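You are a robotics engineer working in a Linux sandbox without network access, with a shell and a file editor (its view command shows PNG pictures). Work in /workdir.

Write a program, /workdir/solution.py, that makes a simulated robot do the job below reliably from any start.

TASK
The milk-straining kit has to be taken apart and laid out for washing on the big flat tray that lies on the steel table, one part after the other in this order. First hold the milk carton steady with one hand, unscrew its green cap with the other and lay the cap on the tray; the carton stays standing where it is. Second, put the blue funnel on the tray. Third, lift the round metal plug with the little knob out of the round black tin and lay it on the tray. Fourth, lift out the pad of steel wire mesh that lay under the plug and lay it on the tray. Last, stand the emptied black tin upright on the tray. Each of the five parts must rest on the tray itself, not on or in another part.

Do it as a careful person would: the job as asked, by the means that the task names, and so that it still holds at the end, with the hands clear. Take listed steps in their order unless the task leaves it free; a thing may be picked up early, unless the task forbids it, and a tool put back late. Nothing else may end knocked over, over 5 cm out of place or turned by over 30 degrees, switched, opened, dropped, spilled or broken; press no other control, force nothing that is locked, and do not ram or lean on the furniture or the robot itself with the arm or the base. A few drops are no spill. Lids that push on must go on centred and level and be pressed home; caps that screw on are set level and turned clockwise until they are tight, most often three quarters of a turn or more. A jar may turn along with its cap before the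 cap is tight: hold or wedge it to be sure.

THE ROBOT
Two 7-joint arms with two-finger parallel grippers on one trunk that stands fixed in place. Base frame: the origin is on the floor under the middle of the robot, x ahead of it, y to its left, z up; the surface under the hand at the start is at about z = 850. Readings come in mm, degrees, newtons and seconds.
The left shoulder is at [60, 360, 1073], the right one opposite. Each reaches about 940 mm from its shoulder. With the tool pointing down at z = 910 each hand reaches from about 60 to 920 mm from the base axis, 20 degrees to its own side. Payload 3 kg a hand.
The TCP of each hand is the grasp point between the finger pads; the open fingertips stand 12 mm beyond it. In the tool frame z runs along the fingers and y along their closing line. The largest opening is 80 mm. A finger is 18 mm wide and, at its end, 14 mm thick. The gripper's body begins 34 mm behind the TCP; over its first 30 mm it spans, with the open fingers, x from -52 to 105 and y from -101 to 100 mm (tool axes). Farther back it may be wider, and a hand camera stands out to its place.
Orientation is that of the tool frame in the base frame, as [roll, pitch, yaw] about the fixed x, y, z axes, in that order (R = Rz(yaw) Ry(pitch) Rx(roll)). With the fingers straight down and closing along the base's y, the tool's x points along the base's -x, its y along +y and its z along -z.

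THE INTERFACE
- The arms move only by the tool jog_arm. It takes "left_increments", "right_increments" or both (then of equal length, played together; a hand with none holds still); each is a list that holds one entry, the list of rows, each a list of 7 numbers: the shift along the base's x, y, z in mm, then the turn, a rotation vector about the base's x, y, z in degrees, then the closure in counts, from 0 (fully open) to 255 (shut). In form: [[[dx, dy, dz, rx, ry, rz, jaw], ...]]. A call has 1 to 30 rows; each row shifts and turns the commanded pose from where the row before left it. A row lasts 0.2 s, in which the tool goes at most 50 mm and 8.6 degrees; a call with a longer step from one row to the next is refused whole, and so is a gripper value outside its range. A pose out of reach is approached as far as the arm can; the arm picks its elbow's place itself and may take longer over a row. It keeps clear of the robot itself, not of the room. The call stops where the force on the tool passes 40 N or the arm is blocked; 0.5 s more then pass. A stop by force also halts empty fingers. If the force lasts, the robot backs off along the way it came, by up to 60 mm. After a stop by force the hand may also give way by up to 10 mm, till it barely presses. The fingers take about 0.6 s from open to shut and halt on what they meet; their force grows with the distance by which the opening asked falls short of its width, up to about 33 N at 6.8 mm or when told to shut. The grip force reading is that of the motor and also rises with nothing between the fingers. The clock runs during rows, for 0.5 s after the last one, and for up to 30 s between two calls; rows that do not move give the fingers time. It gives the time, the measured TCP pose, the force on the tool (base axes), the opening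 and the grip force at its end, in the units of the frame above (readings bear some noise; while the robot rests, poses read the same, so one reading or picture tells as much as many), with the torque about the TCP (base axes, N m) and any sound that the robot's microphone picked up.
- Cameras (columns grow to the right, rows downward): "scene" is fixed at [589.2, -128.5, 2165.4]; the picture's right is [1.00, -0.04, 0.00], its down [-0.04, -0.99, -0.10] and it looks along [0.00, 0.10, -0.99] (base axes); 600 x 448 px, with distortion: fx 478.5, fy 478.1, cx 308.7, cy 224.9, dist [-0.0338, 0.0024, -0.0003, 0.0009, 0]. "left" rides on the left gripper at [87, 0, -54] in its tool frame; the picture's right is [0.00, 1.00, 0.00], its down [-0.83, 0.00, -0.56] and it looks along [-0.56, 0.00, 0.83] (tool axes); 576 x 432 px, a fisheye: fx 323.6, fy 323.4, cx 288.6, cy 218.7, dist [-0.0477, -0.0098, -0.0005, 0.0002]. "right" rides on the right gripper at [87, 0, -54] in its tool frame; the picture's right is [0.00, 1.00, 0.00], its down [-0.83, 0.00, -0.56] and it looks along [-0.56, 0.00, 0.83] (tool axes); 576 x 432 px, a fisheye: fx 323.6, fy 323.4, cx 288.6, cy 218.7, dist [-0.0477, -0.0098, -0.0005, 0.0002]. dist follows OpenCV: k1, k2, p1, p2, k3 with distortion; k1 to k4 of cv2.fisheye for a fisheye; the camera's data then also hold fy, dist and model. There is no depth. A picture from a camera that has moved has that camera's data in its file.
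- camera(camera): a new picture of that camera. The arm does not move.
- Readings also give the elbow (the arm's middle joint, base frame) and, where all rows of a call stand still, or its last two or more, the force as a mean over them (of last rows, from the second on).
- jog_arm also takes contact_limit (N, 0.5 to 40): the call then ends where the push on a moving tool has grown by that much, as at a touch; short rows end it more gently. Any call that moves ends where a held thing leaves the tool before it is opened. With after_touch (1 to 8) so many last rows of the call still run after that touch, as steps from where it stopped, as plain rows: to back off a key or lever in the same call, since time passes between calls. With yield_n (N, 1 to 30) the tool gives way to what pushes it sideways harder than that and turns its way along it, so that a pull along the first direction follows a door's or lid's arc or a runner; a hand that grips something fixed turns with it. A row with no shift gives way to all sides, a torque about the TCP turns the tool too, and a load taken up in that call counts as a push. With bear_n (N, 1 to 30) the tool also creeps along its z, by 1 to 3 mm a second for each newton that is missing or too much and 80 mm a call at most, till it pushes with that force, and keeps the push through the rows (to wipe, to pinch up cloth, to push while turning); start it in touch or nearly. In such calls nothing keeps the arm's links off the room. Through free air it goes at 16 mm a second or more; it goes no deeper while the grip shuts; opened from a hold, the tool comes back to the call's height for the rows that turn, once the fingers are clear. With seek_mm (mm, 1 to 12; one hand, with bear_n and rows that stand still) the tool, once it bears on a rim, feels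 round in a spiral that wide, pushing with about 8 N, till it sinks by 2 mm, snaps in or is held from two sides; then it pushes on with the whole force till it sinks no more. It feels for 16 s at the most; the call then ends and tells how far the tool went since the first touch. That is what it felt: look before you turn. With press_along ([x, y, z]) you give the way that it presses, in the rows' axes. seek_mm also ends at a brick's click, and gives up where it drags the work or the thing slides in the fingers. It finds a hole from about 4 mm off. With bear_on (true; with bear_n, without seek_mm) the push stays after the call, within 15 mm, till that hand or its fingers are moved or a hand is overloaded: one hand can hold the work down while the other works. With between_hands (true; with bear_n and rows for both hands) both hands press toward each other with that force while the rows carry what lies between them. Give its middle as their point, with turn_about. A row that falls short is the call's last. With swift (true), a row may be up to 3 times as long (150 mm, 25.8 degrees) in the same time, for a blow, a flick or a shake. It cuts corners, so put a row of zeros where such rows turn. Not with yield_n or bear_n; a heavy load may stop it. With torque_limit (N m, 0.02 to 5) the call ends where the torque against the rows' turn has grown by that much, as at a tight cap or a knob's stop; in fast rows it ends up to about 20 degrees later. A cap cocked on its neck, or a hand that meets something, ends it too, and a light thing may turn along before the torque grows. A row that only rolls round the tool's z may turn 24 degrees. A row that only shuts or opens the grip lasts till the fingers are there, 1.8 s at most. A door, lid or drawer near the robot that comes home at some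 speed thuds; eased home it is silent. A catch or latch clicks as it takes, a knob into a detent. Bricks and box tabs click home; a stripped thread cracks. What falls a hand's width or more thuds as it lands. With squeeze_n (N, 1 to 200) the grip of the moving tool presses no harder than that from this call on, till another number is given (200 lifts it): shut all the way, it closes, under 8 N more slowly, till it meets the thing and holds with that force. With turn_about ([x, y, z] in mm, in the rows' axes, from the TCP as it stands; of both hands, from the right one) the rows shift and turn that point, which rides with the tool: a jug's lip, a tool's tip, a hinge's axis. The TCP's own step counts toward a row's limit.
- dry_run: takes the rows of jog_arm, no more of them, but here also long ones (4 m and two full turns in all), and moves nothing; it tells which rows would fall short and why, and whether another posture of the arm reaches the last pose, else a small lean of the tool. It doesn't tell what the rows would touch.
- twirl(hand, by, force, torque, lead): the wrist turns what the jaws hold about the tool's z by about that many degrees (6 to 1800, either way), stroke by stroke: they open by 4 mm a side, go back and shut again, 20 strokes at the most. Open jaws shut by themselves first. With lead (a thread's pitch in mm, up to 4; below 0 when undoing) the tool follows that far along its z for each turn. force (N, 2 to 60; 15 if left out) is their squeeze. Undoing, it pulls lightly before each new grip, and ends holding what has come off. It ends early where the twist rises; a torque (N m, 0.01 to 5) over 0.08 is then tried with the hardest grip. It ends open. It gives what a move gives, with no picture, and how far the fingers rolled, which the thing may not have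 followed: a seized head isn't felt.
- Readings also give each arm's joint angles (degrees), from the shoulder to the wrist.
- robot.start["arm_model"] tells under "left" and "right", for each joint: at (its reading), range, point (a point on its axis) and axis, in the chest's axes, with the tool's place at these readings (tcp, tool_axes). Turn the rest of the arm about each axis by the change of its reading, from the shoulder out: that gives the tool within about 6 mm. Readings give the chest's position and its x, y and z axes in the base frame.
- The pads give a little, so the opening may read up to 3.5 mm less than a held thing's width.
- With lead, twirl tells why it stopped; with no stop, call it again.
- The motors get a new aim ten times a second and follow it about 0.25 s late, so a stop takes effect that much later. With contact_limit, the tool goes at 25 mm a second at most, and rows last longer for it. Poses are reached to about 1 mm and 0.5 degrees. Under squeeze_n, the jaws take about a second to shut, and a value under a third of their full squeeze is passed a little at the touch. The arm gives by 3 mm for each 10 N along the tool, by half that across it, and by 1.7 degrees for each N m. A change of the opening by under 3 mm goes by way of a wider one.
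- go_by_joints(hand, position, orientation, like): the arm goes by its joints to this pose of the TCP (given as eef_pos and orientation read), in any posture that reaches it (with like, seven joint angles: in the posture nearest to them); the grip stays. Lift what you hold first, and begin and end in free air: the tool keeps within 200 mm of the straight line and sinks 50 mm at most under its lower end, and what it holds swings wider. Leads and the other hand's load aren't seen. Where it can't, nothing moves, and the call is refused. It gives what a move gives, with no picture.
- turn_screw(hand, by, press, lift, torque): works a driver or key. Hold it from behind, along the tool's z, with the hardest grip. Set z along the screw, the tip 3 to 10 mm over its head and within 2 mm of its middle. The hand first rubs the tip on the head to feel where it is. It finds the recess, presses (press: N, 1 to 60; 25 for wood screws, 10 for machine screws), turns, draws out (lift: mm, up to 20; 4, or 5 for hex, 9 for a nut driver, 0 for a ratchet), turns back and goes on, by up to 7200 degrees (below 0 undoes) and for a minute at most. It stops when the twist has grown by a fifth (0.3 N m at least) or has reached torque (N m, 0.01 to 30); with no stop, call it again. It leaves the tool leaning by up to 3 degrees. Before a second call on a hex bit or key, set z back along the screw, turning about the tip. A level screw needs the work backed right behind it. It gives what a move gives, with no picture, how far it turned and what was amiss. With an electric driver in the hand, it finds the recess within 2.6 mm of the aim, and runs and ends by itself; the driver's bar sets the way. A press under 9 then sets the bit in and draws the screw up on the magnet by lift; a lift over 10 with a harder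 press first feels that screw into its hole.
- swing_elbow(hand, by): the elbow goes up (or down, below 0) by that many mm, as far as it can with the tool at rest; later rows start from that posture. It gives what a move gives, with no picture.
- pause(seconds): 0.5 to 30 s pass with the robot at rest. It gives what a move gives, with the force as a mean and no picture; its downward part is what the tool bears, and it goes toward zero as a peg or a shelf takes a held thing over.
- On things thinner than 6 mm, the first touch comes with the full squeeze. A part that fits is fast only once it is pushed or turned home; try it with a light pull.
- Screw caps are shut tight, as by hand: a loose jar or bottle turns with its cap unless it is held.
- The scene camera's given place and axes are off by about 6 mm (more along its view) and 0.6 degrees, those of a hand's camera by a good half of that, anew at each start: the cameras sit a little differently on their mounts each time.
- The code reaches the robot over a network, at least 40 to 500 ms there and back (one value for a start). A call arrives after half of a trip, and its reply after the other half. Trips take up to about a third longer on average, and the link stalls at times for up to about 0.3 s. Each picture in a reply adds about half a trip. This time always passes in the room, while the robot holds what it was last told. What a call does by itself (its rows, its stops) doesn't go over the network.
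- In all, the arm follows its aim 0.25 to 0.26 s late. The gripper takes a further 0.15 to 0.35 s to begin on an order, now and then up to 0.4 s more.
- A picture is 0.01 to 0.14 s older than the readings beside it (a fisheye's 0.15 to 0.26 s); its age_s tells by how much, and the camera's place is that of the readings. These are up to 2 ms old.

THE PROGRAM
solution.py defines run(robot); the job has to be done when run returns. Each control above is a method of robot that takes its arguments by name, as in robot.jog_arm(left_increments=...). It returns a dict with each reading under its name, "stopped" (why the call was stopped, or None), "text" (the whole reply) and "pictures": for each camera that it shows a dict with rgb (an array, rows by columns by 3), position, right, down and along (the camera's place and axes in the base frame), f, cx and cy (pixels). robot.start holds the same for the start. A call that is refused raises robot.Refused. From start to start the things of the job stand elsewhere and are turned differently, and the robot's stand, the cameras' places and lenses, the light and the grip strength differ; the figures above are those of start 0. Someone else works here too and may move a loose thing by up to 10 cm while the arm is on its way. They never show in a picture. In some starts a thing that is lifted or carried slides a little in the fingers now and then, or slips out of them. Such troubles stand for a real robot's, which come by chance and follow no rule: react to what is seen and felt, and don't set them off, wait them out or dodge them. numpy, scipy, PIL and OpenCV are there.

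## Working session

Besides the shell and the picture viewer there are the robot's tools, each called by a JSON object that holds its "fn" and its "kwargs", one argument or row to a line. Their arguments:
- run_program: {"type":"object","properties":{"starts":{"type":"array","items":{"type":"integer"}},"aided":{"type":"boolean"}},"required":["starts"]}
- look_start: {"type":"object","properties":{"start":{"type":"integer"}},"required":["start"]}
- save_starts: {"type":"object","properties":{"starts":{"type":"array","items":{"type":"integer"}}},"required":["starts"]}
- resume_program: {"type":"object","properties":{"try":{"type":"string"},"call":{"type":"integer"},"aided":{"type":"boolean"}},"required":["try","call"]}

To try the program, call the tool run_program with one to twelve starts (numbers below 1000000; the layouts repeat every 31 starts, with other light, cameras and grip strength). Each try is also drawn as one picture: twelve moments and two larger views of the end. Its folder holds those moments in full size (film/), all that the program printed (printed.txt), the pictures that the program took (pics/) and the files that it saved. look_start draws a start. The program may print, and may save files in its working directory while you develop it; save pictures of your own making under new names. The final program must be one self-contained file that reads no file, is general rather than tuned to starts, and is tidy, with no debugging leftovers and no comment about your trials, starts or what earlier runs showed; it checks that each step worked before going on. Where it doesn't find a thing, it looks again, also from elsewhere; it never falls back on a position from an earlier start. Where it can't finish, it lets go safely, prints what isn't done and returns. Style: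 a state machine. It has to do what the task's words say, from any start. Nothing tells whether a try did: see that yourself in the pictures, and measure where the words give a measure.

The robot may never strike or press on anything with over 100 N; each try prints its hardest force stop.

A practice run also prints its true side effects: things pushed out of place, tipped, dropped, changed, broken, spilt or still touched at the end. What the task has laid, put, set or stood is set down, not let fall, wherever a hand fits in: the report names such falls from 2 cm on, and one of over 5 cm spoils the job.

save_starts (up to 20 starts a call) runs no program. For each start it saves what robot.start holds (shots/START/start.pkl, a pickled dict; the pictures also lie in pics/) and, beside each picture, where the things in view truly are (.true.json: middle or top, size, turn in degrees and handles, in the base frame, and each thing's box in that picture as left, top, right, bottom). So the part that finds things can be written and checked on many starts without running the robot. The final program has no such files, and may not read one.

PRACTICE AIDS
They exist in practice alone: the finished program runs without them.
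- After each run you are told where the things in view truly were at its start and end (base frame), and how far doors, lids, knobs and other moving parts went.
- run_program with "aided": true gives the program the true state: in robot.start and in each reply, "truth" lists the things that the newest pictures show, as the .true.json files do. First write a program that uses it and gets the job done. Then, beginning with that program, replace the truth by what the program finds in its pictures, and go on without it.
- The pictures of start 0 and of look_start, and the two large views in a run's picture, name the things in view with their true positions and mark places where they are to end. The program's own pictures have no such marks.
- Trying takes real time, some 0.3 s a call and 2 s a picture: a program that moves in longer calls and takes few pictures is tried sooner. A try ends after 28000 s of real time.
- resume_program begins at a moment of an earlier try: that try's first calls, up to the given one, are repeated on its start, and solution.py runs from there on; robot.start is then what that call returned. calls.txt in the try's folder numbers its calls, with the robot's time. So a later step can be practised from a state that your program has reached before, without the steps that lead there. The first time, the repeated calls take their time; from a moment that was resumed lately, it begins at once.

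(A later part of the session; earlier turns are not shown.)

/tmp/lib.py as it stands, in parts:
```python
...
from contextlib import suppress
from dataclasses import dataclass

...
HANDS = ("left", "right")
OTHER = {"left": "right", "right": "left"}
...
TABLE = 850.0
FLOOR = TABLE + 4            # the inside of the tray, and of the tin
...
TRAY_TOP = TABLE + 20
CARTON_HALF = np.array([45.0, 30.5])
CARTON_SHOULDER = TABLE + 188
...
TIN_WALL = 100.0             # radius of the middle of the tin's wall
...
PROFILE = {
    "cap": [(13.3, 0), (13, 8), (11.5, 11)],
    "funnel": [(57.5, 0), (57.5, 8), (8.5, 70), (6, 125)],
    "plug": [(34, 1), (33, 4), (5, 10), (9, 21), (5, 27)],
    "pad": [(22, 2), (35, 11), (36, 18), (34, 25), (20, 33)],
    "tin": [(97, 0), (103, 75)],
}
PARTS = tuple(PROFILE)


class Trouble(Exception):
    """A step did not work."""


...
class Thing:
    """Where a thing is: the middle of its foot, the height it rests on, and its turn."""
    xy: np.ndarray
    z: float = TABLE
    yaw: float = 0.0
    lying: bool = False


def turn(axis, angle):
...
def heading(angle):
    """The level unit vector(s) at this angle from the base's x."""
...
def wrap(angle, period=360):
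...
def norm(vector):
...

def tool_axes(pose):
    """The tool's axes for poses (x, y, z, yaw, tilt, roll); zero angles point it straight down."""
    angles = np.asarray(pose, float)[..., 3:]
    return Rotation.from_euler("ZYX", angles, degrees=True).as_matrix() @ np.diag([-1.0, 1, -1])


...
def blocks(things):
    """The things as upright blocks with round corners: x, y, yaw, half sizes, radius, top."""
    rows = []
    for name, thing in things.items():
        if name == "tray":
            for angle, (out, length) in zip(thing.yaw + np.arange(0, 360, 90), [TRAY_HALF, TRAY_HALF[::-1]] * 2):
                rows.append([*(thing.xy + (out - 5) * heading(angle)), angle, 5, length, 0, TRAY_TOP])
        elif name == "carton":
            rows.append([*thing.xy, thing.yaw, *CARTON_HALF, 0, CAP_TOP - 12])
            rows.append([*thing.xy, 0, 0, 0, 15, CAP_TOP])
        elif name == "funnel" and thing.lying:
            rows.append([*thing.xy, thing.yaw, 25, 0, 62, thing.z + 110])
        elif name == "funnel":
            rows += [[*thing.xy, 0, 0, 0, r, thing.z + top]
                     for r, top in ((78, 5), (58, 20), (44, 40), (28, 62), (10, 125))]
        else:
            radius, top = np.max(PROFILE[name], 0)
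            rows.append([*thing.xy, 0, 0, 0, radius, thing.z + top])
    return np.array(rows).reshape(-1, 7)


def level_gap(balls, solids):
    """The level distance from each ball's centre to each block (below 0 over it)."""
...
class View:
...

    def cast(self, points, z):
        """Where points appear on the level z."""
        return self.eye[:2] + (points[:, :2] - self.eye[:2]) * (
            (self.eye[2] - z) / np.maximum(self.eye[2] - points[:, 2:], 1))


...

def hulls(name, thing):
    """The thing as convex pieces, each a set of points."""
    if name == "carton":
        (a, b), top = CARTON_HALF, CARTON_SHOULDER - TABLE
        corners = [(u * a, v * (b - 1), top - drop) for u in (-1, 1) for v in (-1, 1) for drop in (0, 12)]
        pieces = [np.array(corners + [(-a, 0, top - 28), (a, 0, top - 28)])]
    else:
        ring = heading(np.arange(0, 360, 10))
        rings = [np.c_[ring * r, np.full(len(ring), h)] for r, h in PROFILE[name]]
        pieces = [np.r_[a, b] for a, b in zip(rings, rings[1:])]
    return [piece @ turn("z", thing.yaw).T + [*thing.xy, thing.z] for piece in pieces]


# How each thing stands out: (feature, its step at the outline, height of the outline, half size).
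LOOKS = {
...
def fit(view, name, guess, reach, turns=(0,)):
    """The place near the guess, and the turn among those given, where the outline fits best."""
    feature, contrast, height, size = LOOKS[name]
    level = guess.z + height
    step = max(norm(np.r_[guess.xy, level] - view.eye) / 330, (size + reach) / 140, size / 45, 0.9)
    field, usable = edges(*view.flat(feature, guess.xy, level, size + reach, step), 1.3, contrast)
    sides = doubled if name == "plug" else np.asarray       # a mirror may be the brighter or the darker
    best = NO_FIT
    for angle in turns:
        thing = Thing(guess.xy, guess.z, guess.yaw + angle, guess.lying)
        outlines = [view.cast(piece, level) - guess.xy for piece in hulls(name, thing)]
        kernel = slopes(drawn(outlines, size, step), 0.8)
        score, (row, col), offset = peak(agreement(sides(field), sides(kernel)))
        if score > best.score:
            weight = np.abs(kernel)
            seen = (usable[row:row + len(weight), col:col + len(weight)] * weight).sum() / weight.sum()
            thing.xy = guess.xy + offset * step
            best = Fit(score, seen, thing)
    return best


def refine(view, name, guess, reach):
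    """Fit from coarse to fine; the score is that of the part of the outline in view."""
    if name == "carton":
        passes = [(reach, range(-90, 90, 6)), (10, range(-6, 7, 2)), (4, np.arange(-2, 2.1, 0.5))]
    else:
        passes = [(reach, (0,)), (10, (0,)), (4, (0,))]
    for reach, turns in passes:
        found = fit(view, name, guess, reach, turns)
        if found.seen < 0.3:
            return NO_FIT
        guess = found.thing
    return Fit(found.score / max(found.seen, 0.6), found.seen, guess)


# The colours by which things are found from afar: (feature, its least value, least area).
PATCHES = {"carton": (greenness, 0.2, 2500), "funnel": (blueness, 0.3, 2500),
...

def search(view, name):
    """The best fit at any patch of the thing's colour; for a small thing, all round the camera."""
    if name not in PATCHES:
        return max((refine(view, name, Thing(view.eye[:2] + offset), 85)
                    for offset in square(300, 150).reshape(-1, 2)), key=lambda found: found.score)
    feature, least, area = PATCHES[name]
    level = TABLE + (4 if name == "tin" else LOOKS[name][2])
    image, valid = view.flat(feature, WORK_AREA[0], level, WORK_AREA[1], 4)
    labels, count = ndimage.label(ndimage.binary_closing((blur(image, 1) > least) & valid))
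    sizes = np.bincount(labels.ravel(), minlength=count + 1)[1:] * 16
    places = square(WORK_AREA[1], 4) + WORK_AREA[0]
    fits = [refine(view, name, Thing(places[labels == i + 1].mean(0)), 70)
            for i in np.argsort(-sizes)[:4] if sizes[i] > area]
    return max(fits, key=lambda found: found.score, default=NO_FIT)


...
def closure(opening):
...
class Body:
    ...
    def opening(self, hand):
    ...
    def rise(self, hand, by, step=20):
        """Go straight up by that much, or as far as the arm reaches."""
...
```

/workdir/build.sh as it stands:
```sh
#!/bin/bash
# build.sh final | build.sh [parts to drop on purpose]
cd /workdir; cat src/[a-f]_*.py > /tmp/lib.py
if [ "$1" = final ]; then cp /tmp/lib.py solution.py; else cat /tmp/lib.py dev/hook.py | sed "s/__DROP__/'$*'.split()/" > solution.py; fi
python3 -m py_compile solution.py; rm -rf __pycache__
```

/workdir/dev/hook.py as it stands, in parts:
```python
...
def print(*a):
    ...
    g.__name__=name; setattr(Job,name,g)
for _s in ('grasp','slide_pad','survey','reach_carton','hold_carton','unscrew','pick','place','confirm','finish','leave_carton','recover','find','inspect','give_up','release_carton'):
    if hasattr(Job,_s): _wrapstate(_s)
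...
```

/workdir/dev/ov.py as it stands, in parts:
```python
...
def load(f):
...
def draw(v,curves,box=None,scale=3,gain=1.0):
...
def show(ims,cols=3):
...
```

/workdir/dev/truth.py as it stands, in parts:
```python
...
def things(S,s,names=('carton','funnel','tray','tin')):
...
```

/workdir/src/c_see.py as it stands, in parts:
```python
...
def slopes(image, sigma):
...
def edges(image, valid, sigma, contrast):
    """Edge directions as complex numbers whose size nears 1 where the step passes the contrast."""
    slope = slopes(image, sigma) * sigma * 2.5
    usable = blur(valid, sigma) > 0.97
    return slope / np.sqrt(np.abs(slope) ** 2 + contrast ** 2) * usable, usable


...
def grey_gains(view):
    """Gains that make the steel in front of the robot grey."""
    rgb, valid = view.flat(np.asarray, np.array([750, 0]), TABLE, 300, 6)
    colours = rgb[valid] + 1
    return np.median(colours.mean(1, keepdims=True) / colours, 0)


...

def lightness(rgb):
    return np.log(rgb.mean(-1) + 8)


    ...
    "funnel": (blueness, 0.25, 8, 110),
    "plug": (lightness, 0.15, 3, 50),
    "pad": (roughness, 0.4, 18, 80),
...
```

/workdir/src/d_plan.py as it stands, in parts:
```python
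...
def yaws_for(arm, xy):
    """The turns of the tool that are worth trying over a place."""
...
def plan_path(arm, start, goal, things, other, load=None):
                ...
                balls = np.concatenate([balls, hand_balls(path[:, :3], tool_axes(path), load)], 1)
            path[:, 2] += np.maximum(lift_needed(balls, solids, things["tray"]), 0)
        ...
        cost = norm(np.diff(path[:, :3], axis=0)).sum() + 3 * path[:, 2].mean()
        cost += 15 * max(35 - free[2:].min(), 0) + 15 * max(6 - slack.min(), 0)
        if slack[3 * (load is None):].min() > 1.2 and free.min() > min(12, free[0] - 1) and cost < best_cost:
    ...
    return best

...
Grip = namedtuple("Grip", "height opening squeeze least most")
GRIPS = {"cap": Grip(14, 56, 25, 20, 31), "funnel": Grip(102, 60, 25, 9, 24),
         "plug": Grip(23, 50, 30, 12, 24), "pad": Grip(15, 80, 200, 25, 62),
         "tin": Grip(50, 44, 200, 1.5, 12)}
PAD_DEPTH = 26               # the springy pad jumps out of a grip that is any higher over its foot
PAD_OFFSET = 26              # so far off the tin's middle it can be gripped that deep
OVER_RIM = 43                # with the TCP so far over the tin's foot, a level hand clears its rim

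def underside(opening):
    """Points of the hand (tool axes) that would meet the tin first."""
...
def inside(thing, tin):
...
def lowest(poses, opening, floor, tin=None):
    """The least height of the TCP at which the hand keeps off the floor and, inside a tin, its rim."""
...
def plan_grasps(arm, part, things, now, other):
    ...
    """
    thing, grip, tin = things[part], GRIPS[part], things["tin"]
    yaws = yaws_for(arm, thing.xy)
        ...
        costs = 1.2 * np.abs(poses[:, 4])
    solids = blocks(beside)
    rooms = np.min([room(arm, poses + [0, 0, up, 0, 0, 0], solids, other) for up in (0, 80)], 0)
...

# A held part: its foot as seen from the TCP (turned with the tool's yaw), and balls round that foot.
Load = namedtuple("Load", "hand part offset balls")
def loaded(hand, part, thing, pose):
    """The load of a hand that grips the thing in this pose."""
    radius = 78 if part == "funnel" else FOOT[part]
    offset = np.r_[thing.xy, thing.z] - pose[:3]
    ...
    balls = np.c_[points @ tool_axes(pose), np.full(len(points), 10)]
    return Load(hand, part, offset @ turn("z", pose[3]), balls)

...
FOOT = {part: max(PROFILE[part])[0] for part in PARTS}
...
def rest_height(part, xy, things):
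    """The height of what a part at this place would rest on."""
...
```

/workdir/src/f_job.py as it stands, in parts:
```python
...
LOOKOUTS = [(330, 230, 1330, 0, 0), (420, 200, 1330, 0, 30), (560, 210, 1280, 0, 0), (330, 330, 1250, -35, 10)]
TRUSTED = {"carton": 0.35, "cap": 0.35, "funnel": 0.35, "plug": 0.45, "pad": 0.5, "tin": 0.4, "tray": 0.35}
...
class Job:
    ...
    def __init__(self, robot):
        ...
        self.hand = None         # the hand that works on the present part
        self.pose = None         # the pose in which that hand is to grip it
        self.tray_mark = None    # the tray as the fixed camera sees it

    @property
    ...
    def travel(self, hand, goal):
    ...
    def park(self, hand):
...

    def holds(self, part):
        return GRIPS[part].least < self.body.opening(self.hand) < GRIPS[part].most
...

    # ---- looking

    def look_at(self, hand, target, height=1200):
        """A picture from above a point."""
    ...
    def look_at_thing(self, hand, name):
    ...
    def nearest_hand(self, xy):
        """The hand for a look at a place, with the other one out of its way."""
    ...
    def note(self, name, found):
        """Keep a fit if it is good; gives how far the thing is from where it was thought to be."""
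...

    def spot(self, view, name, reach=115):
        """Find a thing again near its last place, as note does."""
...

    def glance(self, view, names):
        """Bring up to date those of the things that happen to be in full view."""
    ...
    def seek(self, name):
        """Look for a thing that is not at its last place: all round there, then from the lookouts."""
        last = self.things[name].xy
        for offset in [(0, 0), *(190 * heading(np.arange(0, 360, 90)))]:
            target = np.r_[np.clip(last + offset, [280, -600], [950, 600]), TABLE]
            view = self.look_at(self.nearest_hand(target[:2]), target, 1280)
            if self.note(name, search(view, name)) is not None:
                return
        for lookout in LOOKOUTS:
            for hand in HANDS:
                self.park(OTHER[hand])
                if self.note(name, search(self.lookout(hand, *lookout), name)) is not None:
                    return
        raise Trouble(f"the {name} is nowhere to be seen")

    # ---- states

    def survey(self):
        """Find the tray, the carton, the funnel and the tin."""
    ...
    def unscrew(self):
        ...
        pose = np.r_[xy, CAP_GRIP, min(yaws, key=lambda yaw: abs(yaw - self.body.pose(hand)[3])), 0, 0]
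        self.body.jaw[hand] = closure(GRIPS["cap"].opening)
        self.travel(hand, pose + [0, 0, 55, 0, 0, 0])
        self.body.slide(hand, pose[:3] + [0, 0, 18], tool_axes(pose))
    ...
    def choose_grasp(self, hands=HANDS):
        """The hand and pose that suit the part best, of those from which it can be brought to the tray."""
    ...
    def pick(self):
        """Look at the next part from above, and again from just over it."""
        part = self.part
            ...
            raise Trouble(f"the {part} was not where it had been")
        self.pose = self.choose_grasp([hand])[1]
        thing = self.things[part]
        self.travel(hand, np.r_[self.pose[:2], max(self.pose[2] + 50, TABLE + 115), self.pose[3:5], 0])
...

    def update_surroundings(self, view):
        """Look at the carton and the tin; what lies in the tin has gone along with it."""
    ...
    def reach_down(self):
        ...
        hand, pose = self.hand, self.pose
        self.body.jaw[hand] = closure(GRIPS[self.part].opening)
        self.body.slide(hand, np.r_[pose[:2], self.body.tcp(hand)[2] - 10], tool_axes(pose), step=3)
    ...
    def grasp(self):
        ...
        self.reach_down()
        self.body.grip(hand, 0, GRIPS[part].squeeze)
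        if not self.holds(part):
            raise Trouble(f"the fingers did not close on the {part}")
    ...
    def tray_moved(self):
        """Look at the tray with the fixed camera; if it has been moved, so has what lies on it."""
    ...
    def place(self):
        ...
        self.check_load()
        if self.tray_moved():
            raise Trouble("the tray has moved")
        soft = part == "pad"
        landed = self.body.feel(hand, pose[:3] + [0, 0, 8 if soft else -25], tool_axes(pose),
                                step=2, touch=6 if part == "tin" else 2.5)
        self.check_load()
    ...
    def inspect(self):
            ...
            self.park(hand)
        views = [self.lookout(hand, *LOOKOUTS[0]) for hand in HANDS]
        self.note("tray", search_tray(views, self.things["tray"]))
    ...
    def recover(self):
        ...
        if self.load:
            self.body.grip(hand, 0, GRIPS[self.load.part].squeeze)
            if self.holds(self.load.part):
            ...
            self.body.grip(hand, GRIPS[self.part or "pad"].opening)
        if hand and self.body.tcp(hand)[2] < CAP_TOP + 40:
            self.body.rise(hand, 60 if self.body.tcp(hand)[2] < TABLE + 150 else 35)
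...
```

View /workdir/view/a.png

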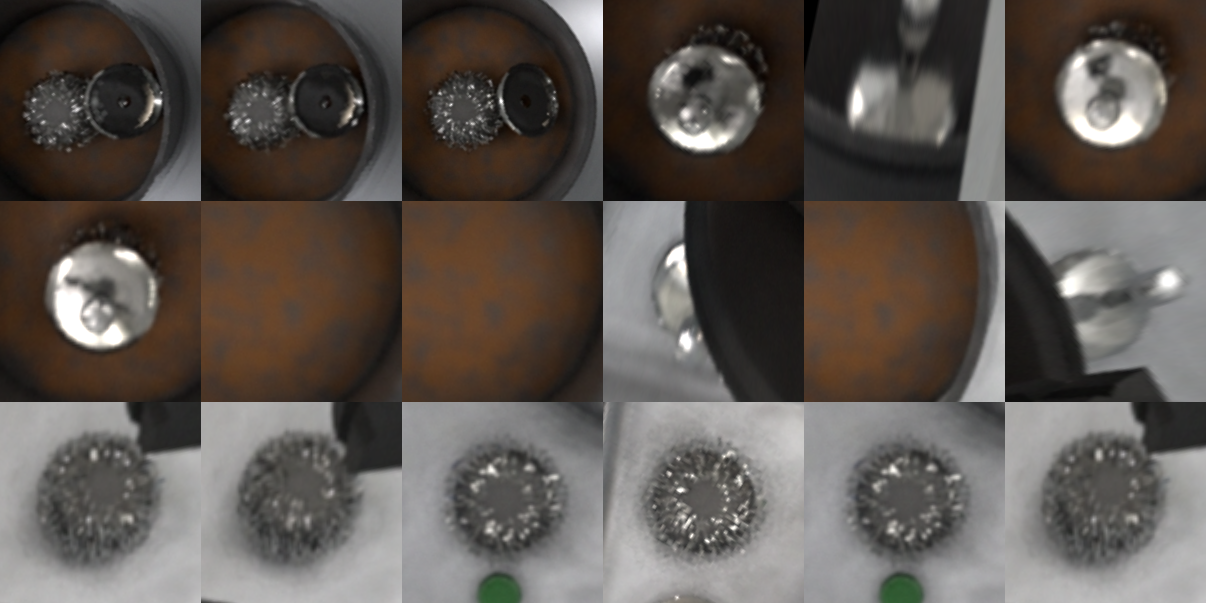

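```bash
cd /workdir; python3 - <<'P'
def sub(p,*pairs):
    s=open(p).read()
    for a,b in pairs:
        assert s.count(a)==1,(p,a,s.count(a))
        s=s.replace(a,b)
    open(p,'w').write(s)
open('/workdir/dev/sub.py','w').write('''def sub(p,*pairs):
    p='/workdir/src/'+p; s=open(p).read()
    for a,b in pairs:
        if isinstance(a,tuple): a=s[s.index(a[0]):s.index(a[1],s.index(a[0]))]
        assert s.count(a)==1,(p,a,s.count(a))
        s=s.replace(a,b)
    open(p,'w').write(s)
''')
import sys; sys.path.insert(0,'dev')
from sub import sub
sub('a_head.py',
("from dataclasses import dataclass","from dataclasses import dataclass, replace"),
("PARTS = tuple(PROFILE)\n","""PARTS = tuple(PROFILE)

# How a part lies if a fall has tipped it over: the angle of its axis from the vertical, and the heights
# on that axis of the point that then counts as its place and of the point where it is then gripped.
TIPPED = {"cap": (90, 5.5, 5.5), "funnel": (114, 38, 97), "plug": (141, 3, 3)}
"""),
("    lying: bool = False\n","    fallen: bool = False\n    tipped: bool = False\n"),
("def tool_axes(pose):",'''def placed(name, thing, points):
    """Where points of an upright thing (from the middle of its foot) are as it lies now."""
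    if thing.tipped:
        angle, middle, _ = TIPPED[name]
        cos, sin = heading(angle)
        low = min((height - middle) * cos - radius * sin for radius, height in PROFILE[name])
        points = (points - np.array([0, 0, middle])) @ turn("y", angle).T - [0, 0, low]
    return points @ turn("z", thing.yaw).T + [*thing.xy, thing.z]


def hulls(name, thing):
    """The thing as convex pieces, each a set of points; of the carton, only the green top."""
    if name == "carton":
        (a, b), top = CARTON_HALF, CARTON_SHOULDER - TABLE
        corners = [(u * a, v * (b - 1), top - drop) for u in (-1, 1) for v in (-1, 1) for drop in (0, 12)]
        return placed(name, thing, np.array([corners + [(-a, 0, top - 28), (a, 0, top - 28)]]))
    ring = heading(np.arange(0, 360, 10))
    rings = [np.c_[ring * radius, np.full(len(ring), height)] for radius, height in PROFILE[name]]
    return placed(name, thing, np.array([np.r_[a, b] for a, b in zip(rings, rings[1:])]))


def tool_axes(pose):'''))
sub('b_arm.py',
(('        elif name == "funnel" and thing.lying:','    return np.array(rows)'),'''        elif name == "funnel" and not thing.tipped:
            rows += [[*thing.xy, 0, 0, 0, r, thing.z + top]
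                     for r, top in ((78, 5), (58, 20), (44, 40), (28, 62), (10, 125))]
        else:
            points = hulls(name, thing)
            rows.append([*thing.xy, 0, 0, 0, norm(points[..., :2] - thing.xy).max(), points[..., 2].max()])
'''))
sub('c_see.py',
(('def hulls(name','# How each thing stands'),''),
("    level = guess.z + height\n","    level = hulls(name, guess)[..., 2].max() / 2 + guess.z / 2 if guess.tipped else guess.z + height\n"),
("Thing(guess.xy, guess.z, guess.yaw + angle, guess.lying)","replace(guess, yaw=guess.yaw + angle)"),
(('    if name == "carton":\n        passes','        found = fit('),'''    if name == "carton":
        turns = range(-90, 90, 6), range(-6, 7, 2), np.arange(-2, 2.1, 0.5)
    elif guess.tipped:
        turns = range(-180, 180, 15), range(-15, 16, 5), range(-4, 5, 2)
    else:
        turns = [(0,)] * 3
    for distance, angles in zip((reach, 12, 4), turns):
'''),
("found = fit(view, name, guess, reach, turns)","found = fit(view, name, guess, distance, angles)"),
("# The colours by which",'''def recognise(view, name, guess, reach):
    """As refine, but a part that has had a fall may lie either way."""
    ways = (False, True) if guess.fallen and name in TIPPED else (False,)
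    fits = [refine(view, name, replace(guess, tipped=way), reach) for way in ways]
    return max(zip(fits, ways), key=lambda pair: pair[0].score - 0.04 * pair[1])[0]


# The colours by which'''),
("def search(view, name):","def search(view, name, fallen=False):"),
("refine(view, name, Thing(view.eye[:2] + offset), 85)","recognise(view, name, Thing(view.eye[:2] + offset, fallen=fallen), 85)"),
("refine(view, name, Thing(places[labels == i + 1].mean(0)), 70)","recognise(view, name, Thing(places[labels == i + 1].mean(0), fallen=fallen), 70)"),
("    def cast(self",'''    def without(self, ball):
        """The same view, less what this ball covers."""
        view = copy(self)
        view.hiding = np.r_[self.hiding, [ball]]
        return view

    def cast(self'''))
sub('a_head.py',("from dataclasses","from copy import copy\nfrom dataclasses"))
P
./build.sh; cat > /tmp/v.py <<'P'
import sys,glob; sys.path[:0]=['/tmp','/workdir/dev']
from ov import *
from lib import *
ims=[]
for f in ('v074_l_pick_plug','v076_l_pick_plug','v078_l_pick_plug'):
    d=load(f'runs/011_start4/{f}.pkl'); v=d['view']; print(d['truth']['pad']['centre'])
    for vv in (v,v.without([370,200,872,40])):
      for t in (0,1):
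        a=refine(vv,'plug',Thing(np.array([420.,180]),FLOOR,tipped=bool(t)),115); print(f,t,np.round(a[:2],2),a.thing and (a.thing.xy.round(),a.thing.yaw))
    ims.append(draw(v,[hulls('plug',a.thing)[0]],scale=None,gain=1.3))
show(ims)
P
python3 /tmp/v.py
```

```text
[365.0, 202.0, 871.0]
v074_l_pick_plug 0 [0.51 1.  ] (array([415., 196.]), 0.0)
v074_l_pick_plug 1 [0.57 1.  ] (array([427., 193.]), -180.0)
v074_l_pick_plug 0 [0.48 0.72] (array([421., 197.]), 0.0)
v074_l_pick_plug 1 [0.58 0.72] (array([430., 192.]), -177.0)
[365.0, 202.0, 871.0]
v076_l_pick_plug 0 [0.64 1.  ] (array([421., 195.]), 0.0)
v076_l_pick_plug 1 [0.64 1.  ] (array([429., 193.]), -170.0)
v076_l_pick_plug 0 [0.58 0.72] (array([422., 195.]), 0.0)
v076_l_pick_plug 1 [0.59 0.71] (array([428., 193.]), 150.0)
[365.0, 202.0, 871.0]
v078_l_pick_plug 0 [0.54 1.  ] (array([428., 192.]), 0.0)
v078_l_pick_plug 1 [0.66 1.  ] (array([428., 193.]), -19.0)
v078_l_pick_plug 0 [0.39 1.  ] (array([508., 135.]), 0.0)
v078_l_pick_plug 1 [0.6  0.77] (array([428., 193.]), -21.0)
```

View /workdir/view/a.png

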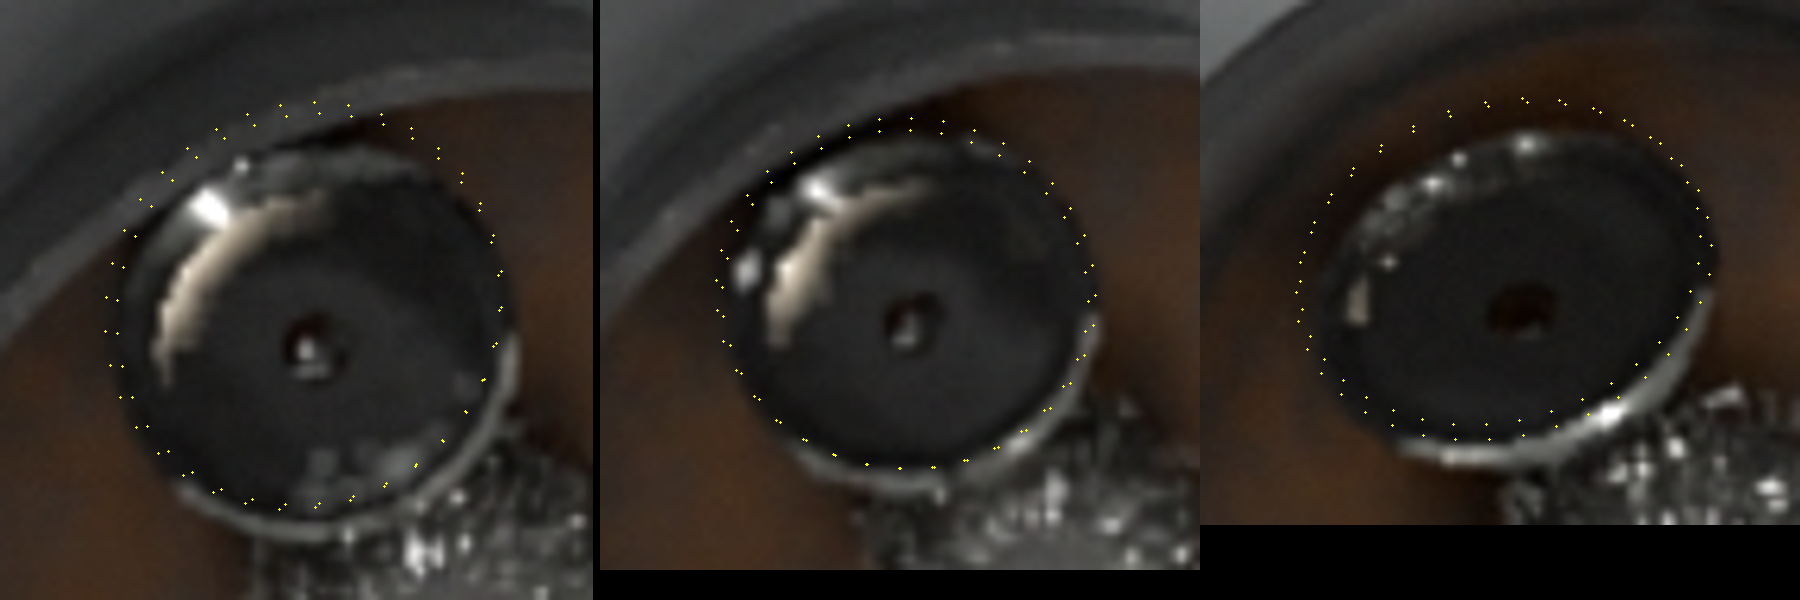

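```bash
cd /workdir; python3 - <<'P'
import sys; sys.path.insert(0,'dev')
from sub import sub
sub('c_see.py',
("    slope = slopes(image, sigma) * sigma * 2.5\n","    slope = slopes(image, sigma) * sigma * 2.5\n    if slope.ndim == 3:          # of several colours; which side is the brighter is lost\n        slope = np.sqrt(np.mean(slope ** 2, -1))\n"),
("def lightness(rgb):","def colours(rgb):\n    return np.log(rgb + 8)\n\n\ndef lightness(rgb):"),
('"plug": (lightness, 0.15','"plug": (colours, 0.15'),
("    colours = rgb[valid] + 1\n    return np.median(colours.mean(1, keepdims=True) / colours, 0)","    steel = rgb[valid] + 1\n    return np.median(steel.mean(1, keepdims=True) / steel, 0)"))
P
./build.sh; python3 /tmp/v.py; python3 dev/t_plug.py | grep -A1 "plug \|pad "
```

```text
[365.0, 202.0, 871.0]
v074_l_pick_plug 0 [0.55 1.  ] (array([415., 196.]), 0.0)
v074_l_pick_plug 1 [0.59 1.  ] (array([427., 193.]), -180.0)
v074_l_pick_plug 0 [0.51 0.72] (array([420., 196.]), 0.0)
v074_l_pick_plug 1 [0.58 0.71] (array([429., 193.]), -170.0)
[365.0, 202.0, 871.0]
v076_l_pick_plug 0 [0.67 1.  ] (array([421., 196.]), 0.0)
v076_l_pick_plug 1 [0.65 1.  ] (array([429., 194.]), 146.0)
v076_l_pick_plug 0 [0.62 0.72] (array([422., 195.]), 0.0)
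v076_l_pick_plug 1 [0.64 0.7 ] (array([427., 193.]), 145.0)
[365.0, 202.0, 871.0]
v078_l_pick_plug 0 [0.6 1. ] (array([428., 192.]), 0.0)
v078_l_pick_plug 1 [0.74 1.  ] (array([424., 194.]), 169.0)
v078_l_pick_plug 0 [0.55 0.73] (array([426., 193.]), 0.0)
v078_l_pick_plug 1 [0.72 0.73] (array([424., 194.]), 167.0)
0 260 plug 79
     plugfit [0.11 0.48 0.55 0.6  0.73 0.77 0.79]
--
0 260 pad 95
     plugfit [0.2  0.22 0.27 0.3  0.34 0.37 0.39]
--
260 420 plug 77
     plugfit [0.12 0.29 0.49 0.81 0.9  0.91 0.92]
--
260 420 pad 86
     plugfit [0.15 0.25 0.29 0.33 0.37 0.55 0.61]
--
420 900 plug 136
     plugfit [0.13 0.4  0.57 0.74 0.84 0.89 0.91]
--
420 900 pad 12
     plugfit [0.04 0.22 0.42 0.46 0.48 0.53 0.54]
```

View /workdir/view/a.png

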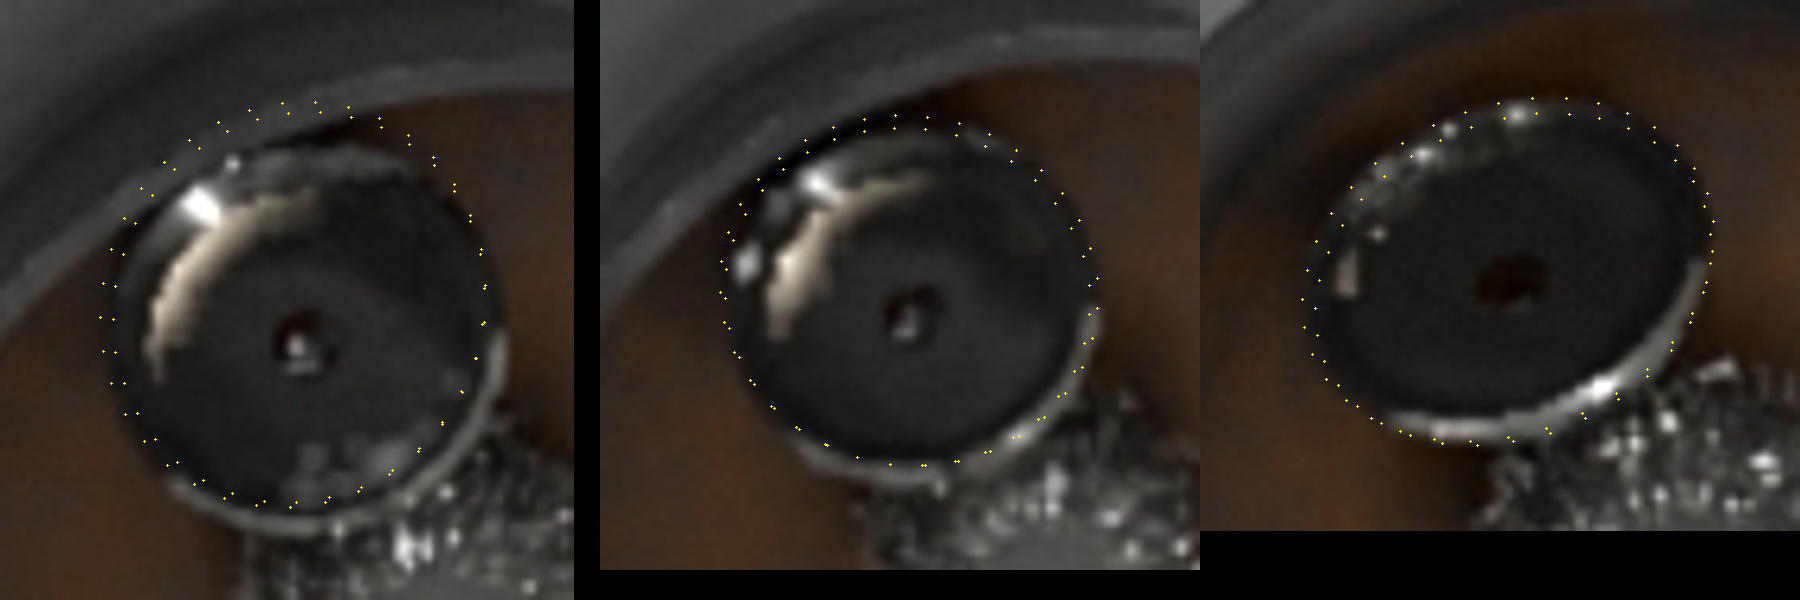

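```bash
cd /workdir; python3 - <<'P'
import sys; sys.path.insert(0,'dev')
from sub import sub
sub('d_plan.py',
('''         "tin": Grip(50, 44, 200, 1.5, 12)}
''','''         "tin": Grip(48, 44, 200, 1.5, 12)}
TIPPED_GRIPS = {"cap": Grip(None, 56, 25, 8, 31), "funnel": Grip(None, 60, 200, 9, 24),
                "plug": Grip(None, 80, 200, 50, 72)}
'''),
("def underside(opening)",'''def grip_for(part, thing):
    return (TIPPED_GRIPS if thing.tipped else GRIPS)[part]


def underside(opening)'''),
(('    thing, grip, tin = things[part]','    solids = blocks(beside)'),'''    thing, tin = things[part], things["tin"]
    grip, yaws = grip_for(part, thing), yaws_for(arm, thing.xy)
    point = placed(part, thing, np.array([0, 0, TIPPED[part][2] if thing.tipped else grip.height]))
    if thing.tipped:
        yaws = [yaw for yaw in thing.yaw + np.arange(-720, 721, 180) if yaws.min() <= yaw <= yaws.max()]
    beside = {name: other_thing for name, other_thing in things.items() if name != part}
    if part == "tin":
        poses = np.array([[*(thing.xy + side * TIN_WALL * heading(yaw + 90)), point[2], yaw, 0, 0]
                          for yaw in yaws for side in (-1, 1)])
        costs = 0.02 * norm(poses[:, :2] - arm.shoulder)
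    elif part != "funnel" and inside(thing, tin):
        beside = {name: near for name, near in beside.items() if name == "tray" or not inside(near, tin)}
        out = thing.xy - tin.xy
        if part == "pad":
            point[:2] = tin.xy + out * min(1, (TIN_WALL - 12 - FOOT[part]) / (norm(out) + 1e-9))
        poses = np.array([[*point, yaw, 0, roll] for yaw in yaws for roll in range(-20, 21, 10)])
        poses[:, 2] = np.maximum(point[2], lowest(poses, grip.opening, thing.z, tin))
        costs = 3 * poses[:, 2] + (2 if thing.tipped else 0.3) * np.abs(poses[:, 5])
        if part == "pad":
            deep = poses[:, 2] < thing.z + PAD_DEPTH
            astride = ~deep & (poses[:, 5] == 0) & (poses[:, 2] < tin.z + OVER_RIM)
            poses[astride, 2] = tin.z + OVER_RIM
            costs[astride] = 3 * poses[astride, 2] + np.abs(heading(poses[astride, 3]) @ out)
            poses, costs = poses[deep | astride], costs[deep | astride]
    else:
        if part == "funnel" and thing.tipped:      # the hand leans away from the cone
            poses = np.array([[*point, yaw, 40 if abs(wrap(yaw - thing.yaw)) < 90 else -25, 0] for yaw in yaws])
        else:
            tilts = (0,) if part == "funnel" else (0, -15, 15, -30, 30)
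            poses = np.array([[*point, yaw, tilt, 0] for yaw in yaws for tilt in tilts])
        poses[:, 2] = np.maximum(point[2], lowest(poses, grip.opening, thing.z))
        costs = 1.2 * np.abs(poses[:, 4])
'''),
(('# A held part: its foot','    radius = 78 if'),'''# A held part: how it lay, its foot as seen from the TCP (turned with the tool's yaw), balls round that foot.
Load = namedtuple("Load", "hand part thing offset balls")


def loaded(hand, part, thing, pose):
    """The load of a hand that grips the thing in this pose."""
'''),
("Load(hand, part, offset @","Load(hand, part, thing, offset @"),
("        cost += 15 * max(35","""        if load is not None:     # what slips should not fall on or into another thing
            over = level_gap(balls[:, -len(load):], solids[solids[:, 6] != TRAY_TOP]) < 25
            cost += 0.8 * gone[-1] * over.any((1, 2)).mean() * 2
        cost += 15 * max(35"""),
("cost += 0.8 * gone[-1] * over.any((1, 2)).mean() * 2","cost += 2 * gone[-1] * over.any((1, 2)).mean()"),
)
sub('f_job.py',
("        self.pose = None         # the pose in which that hand is to grip it\n","        self.pose = None         # the pose in which that hand is to grip it\n        self.grip = GRIPS[\"cap\"]     # and how\n"),
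(('    def holds(self','    # ---- looking'),'''    def holds(self):
        return self.grip.least < self.body.opening(self.hand) < self.grip.most

    def check_load(self):
        if not self.holds():
            raise Trouble(f"the {self.load.part} is no longer in the hand")

    def let_go(self, fallen=False):
        """Open the fingers and note where the part must be."""
        pose, load = self.body.pose(self.hand), self.load
        xy = (pose[:3] + turn("z", pose[3]) @ load.offset)[:2]
        self.things[load.part] = Thing(xy, rest_height(load.part, xy, self.things),
                                       fallen=fallen or load.thing.fallen)
        self.load = None
        self.body.grip(self.hand, self.grip.opening)

'''),
(('    def spot(self','    def glance'),'''    def sights(self, view, name):
        """The view as it is to be searched: plug and pad look alike, so the other is covered first."""
        twin = {"plug": "pad", "pad": "plug"}.get(name)
        if twin in self.done or (twin in self.things and self.things[name].fallen):
            yield view.without([*self.things[twin].xy, self.things[twin].z + 12, 40])
        if twin not in self.done:
            yield view

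    def spot(self, view, name, reach=115):
        """Find a thing again near its last place, as note does."""
        for sight in self.sights(view, name):
            found = recognise(sight, name, self.things[name], reach)
            if found.thing and name != "carton":
                z = rest_height(name, found.thing.xy, self.things)
                if z != found.thing.z:
                    found = recognise(sight, name, replace(found.thing, z=z), 30)
            moved = self.note(name, found)
            if moved is not None:
                return moved
        return None

'''),
(('        last = self.things[name].xy\n','        raise Trouble(f"the {name} is nowhere'),'''        last = self.things[name]

        def shows(view):
            return any(self.note(name, search(sight, name, last.fallen)) is not None
                       for sight in self.sights(view, name))

        for offset in [(0, 0), *(190 * heading(np.arange(0, 360, 90)))]:
            target = np.r_[np.clip(last.xy + offset, [280, -600], [950, 600]), TABLE]
            if shows(self.look_at(self.nearest_hand(target[:2]), target, 1280)):
                return
        for lookout in LOOKOUTS:
            for hand in HANDS:
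                self.park(OTHER[hand])
                if shows(self.lookout(hand, *lookout)):
                    return
'''),
('        self.body.jaw[hand] = closure(GRIPS["cap"].opening)\n','        self.body.jaw[hand] = closure(self.grip.opening)\n'),
('"""Look at the next part from above, and again from just over it."""','"""Choose a hand for the next part, and look at the part from above."""'),
(('        self.pose = self.choose_grasp([hand])[1]\n','    def update_surroundings'),'''        return self.hover

    def hover(self):
        """Bring the hand just over the part, and see that it still lies as it was seen."""
        hand, part = self.hand, self.part
        thing = self.things[part]
        self.pose, self.grip = self.choose_grasp([hand])[1], grip_for(part, thing)
        self.travel(hand, np.r_[self.pose[:2], max(self.pose[2] + 50, TABLE + 115), self.pose[3:5], 0])
        moved = self.spot(self.body.view(hand), part)
        seen = self.things[part]
        if moved is None or moved > (14 if part == "tin" else 8):
            raise Trouble(f"the {part} has moved")
        if seen.tipped != thing.tipped or (seen.tipped and (moved > 3 or abs(wrap(seen.yaw - thing.yaw, 180)) > 10)):
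            return self.hover
        self.things[part] = thing
        return self.slide_pad if part == "pad" and self.pose[2] > thing.z + PAD_DEPTH else self.grasp

'''),
("closure(GRIPS[self.part].opening)","closure(self.grip.opening)"),
("        self.body.grip(hand, 0, GRIPS[part].squeeze)\n        if not self.holds(part):","        self.body.grip(hand, 0, self.grip.squeeze)\n        if not self.holds():"),
(("            self.body.grip(hand, 0, GRIPS[self.load.part].squeeze)","        if hand and self.body.tcp"),'''            self.body.grip(hand, 0, self.grip.squeeze)
            if self.holds():
                self.body.rise(hand, 15)
                return self.place
            self.let_go(fallen=True)
        elif hand and self.body.opening(hand) < self.grip.opening - 3:
            self.body.grip(hand, self.grip.opening)
'''),
)
P
sed -i "s/('grasp','slide_pad',/('hover','grasp','slide_pad',/" dev/hook.py; grep -n "def pick" -A22 src/f_job.py; ./build.sh
```

```text
323:    def pick(self):
324-        """Choose a hand for the next part, and look at the part from above."""
325-        part = self.part
326-        if part not in self.things:
327-            self.things["pad"] = Thing(self.things["tin"].xy, FLOOR)
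328-            self.things["plug"] = Thing(self.things["tin"].xy, FLOOR + 35)
329-        try:
330-            hand = self.choose_grasp()[0]
331-        except Trouble:
332-            hand = self.nearest_hand(self.things[part].xy)
333-        self.hand = hand
334-        self.park(OTHER[hand])
335-        view = self.look_at_thing(hand, part)
336-        self.update_surroundings(view)
337-        moved = self.spot(view, part)
338-        if moved is None:
339-            self.seek(part)
340-        if moved is None or moved > 30:
341-            raise Trouble(f"the {part} was not where it had been")
342-        return self.hover
343-
344-    def hover(self):
345-        """Bring the hand just over the part, and see that it still lies as it was seen."""
```

```bash
cd /workdir; python3 - <<'P'
import sys; sys.path.insert(0,'dev')
from sub import sub
sub('f_job.py',
(('        if moved is None or moved > (14','        self.things[part] = thing\n'),'''        if moved is None or moved > (14 if part == "tin" else 30):
            raise Trouble(f"the {part} has moved")
        turned = seen.tipped != thing.tipped or (seen.tipped and abs(wrap(seen.yaw - thing.yaw, 180)) > 10)
        if turned or moved > (3 if seen.tipped else 14 if part == "tin" else 6):
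            return self.hover
'''),
(('        views = [self.lookout(hand, *LOOKOUTS[0])','                hand = self.nearest_hand(self.things[part].xy)\n                if self.spot(self.look_at_thing(hand, part), part) is None:\n                    self.done'),'''        self.tray_moved()
        views = [self.lookout(hand, *LOOKOUTS[0]) for hand in HANDS]
        for part in PARTS:
            if max(refine(view, part, self.things[part], 12).score for view in views) < 0.7 * TRUSTED[part]:
'''))
P
./build.sh cap funnel plug pad tin
```

```text
(no output)
```

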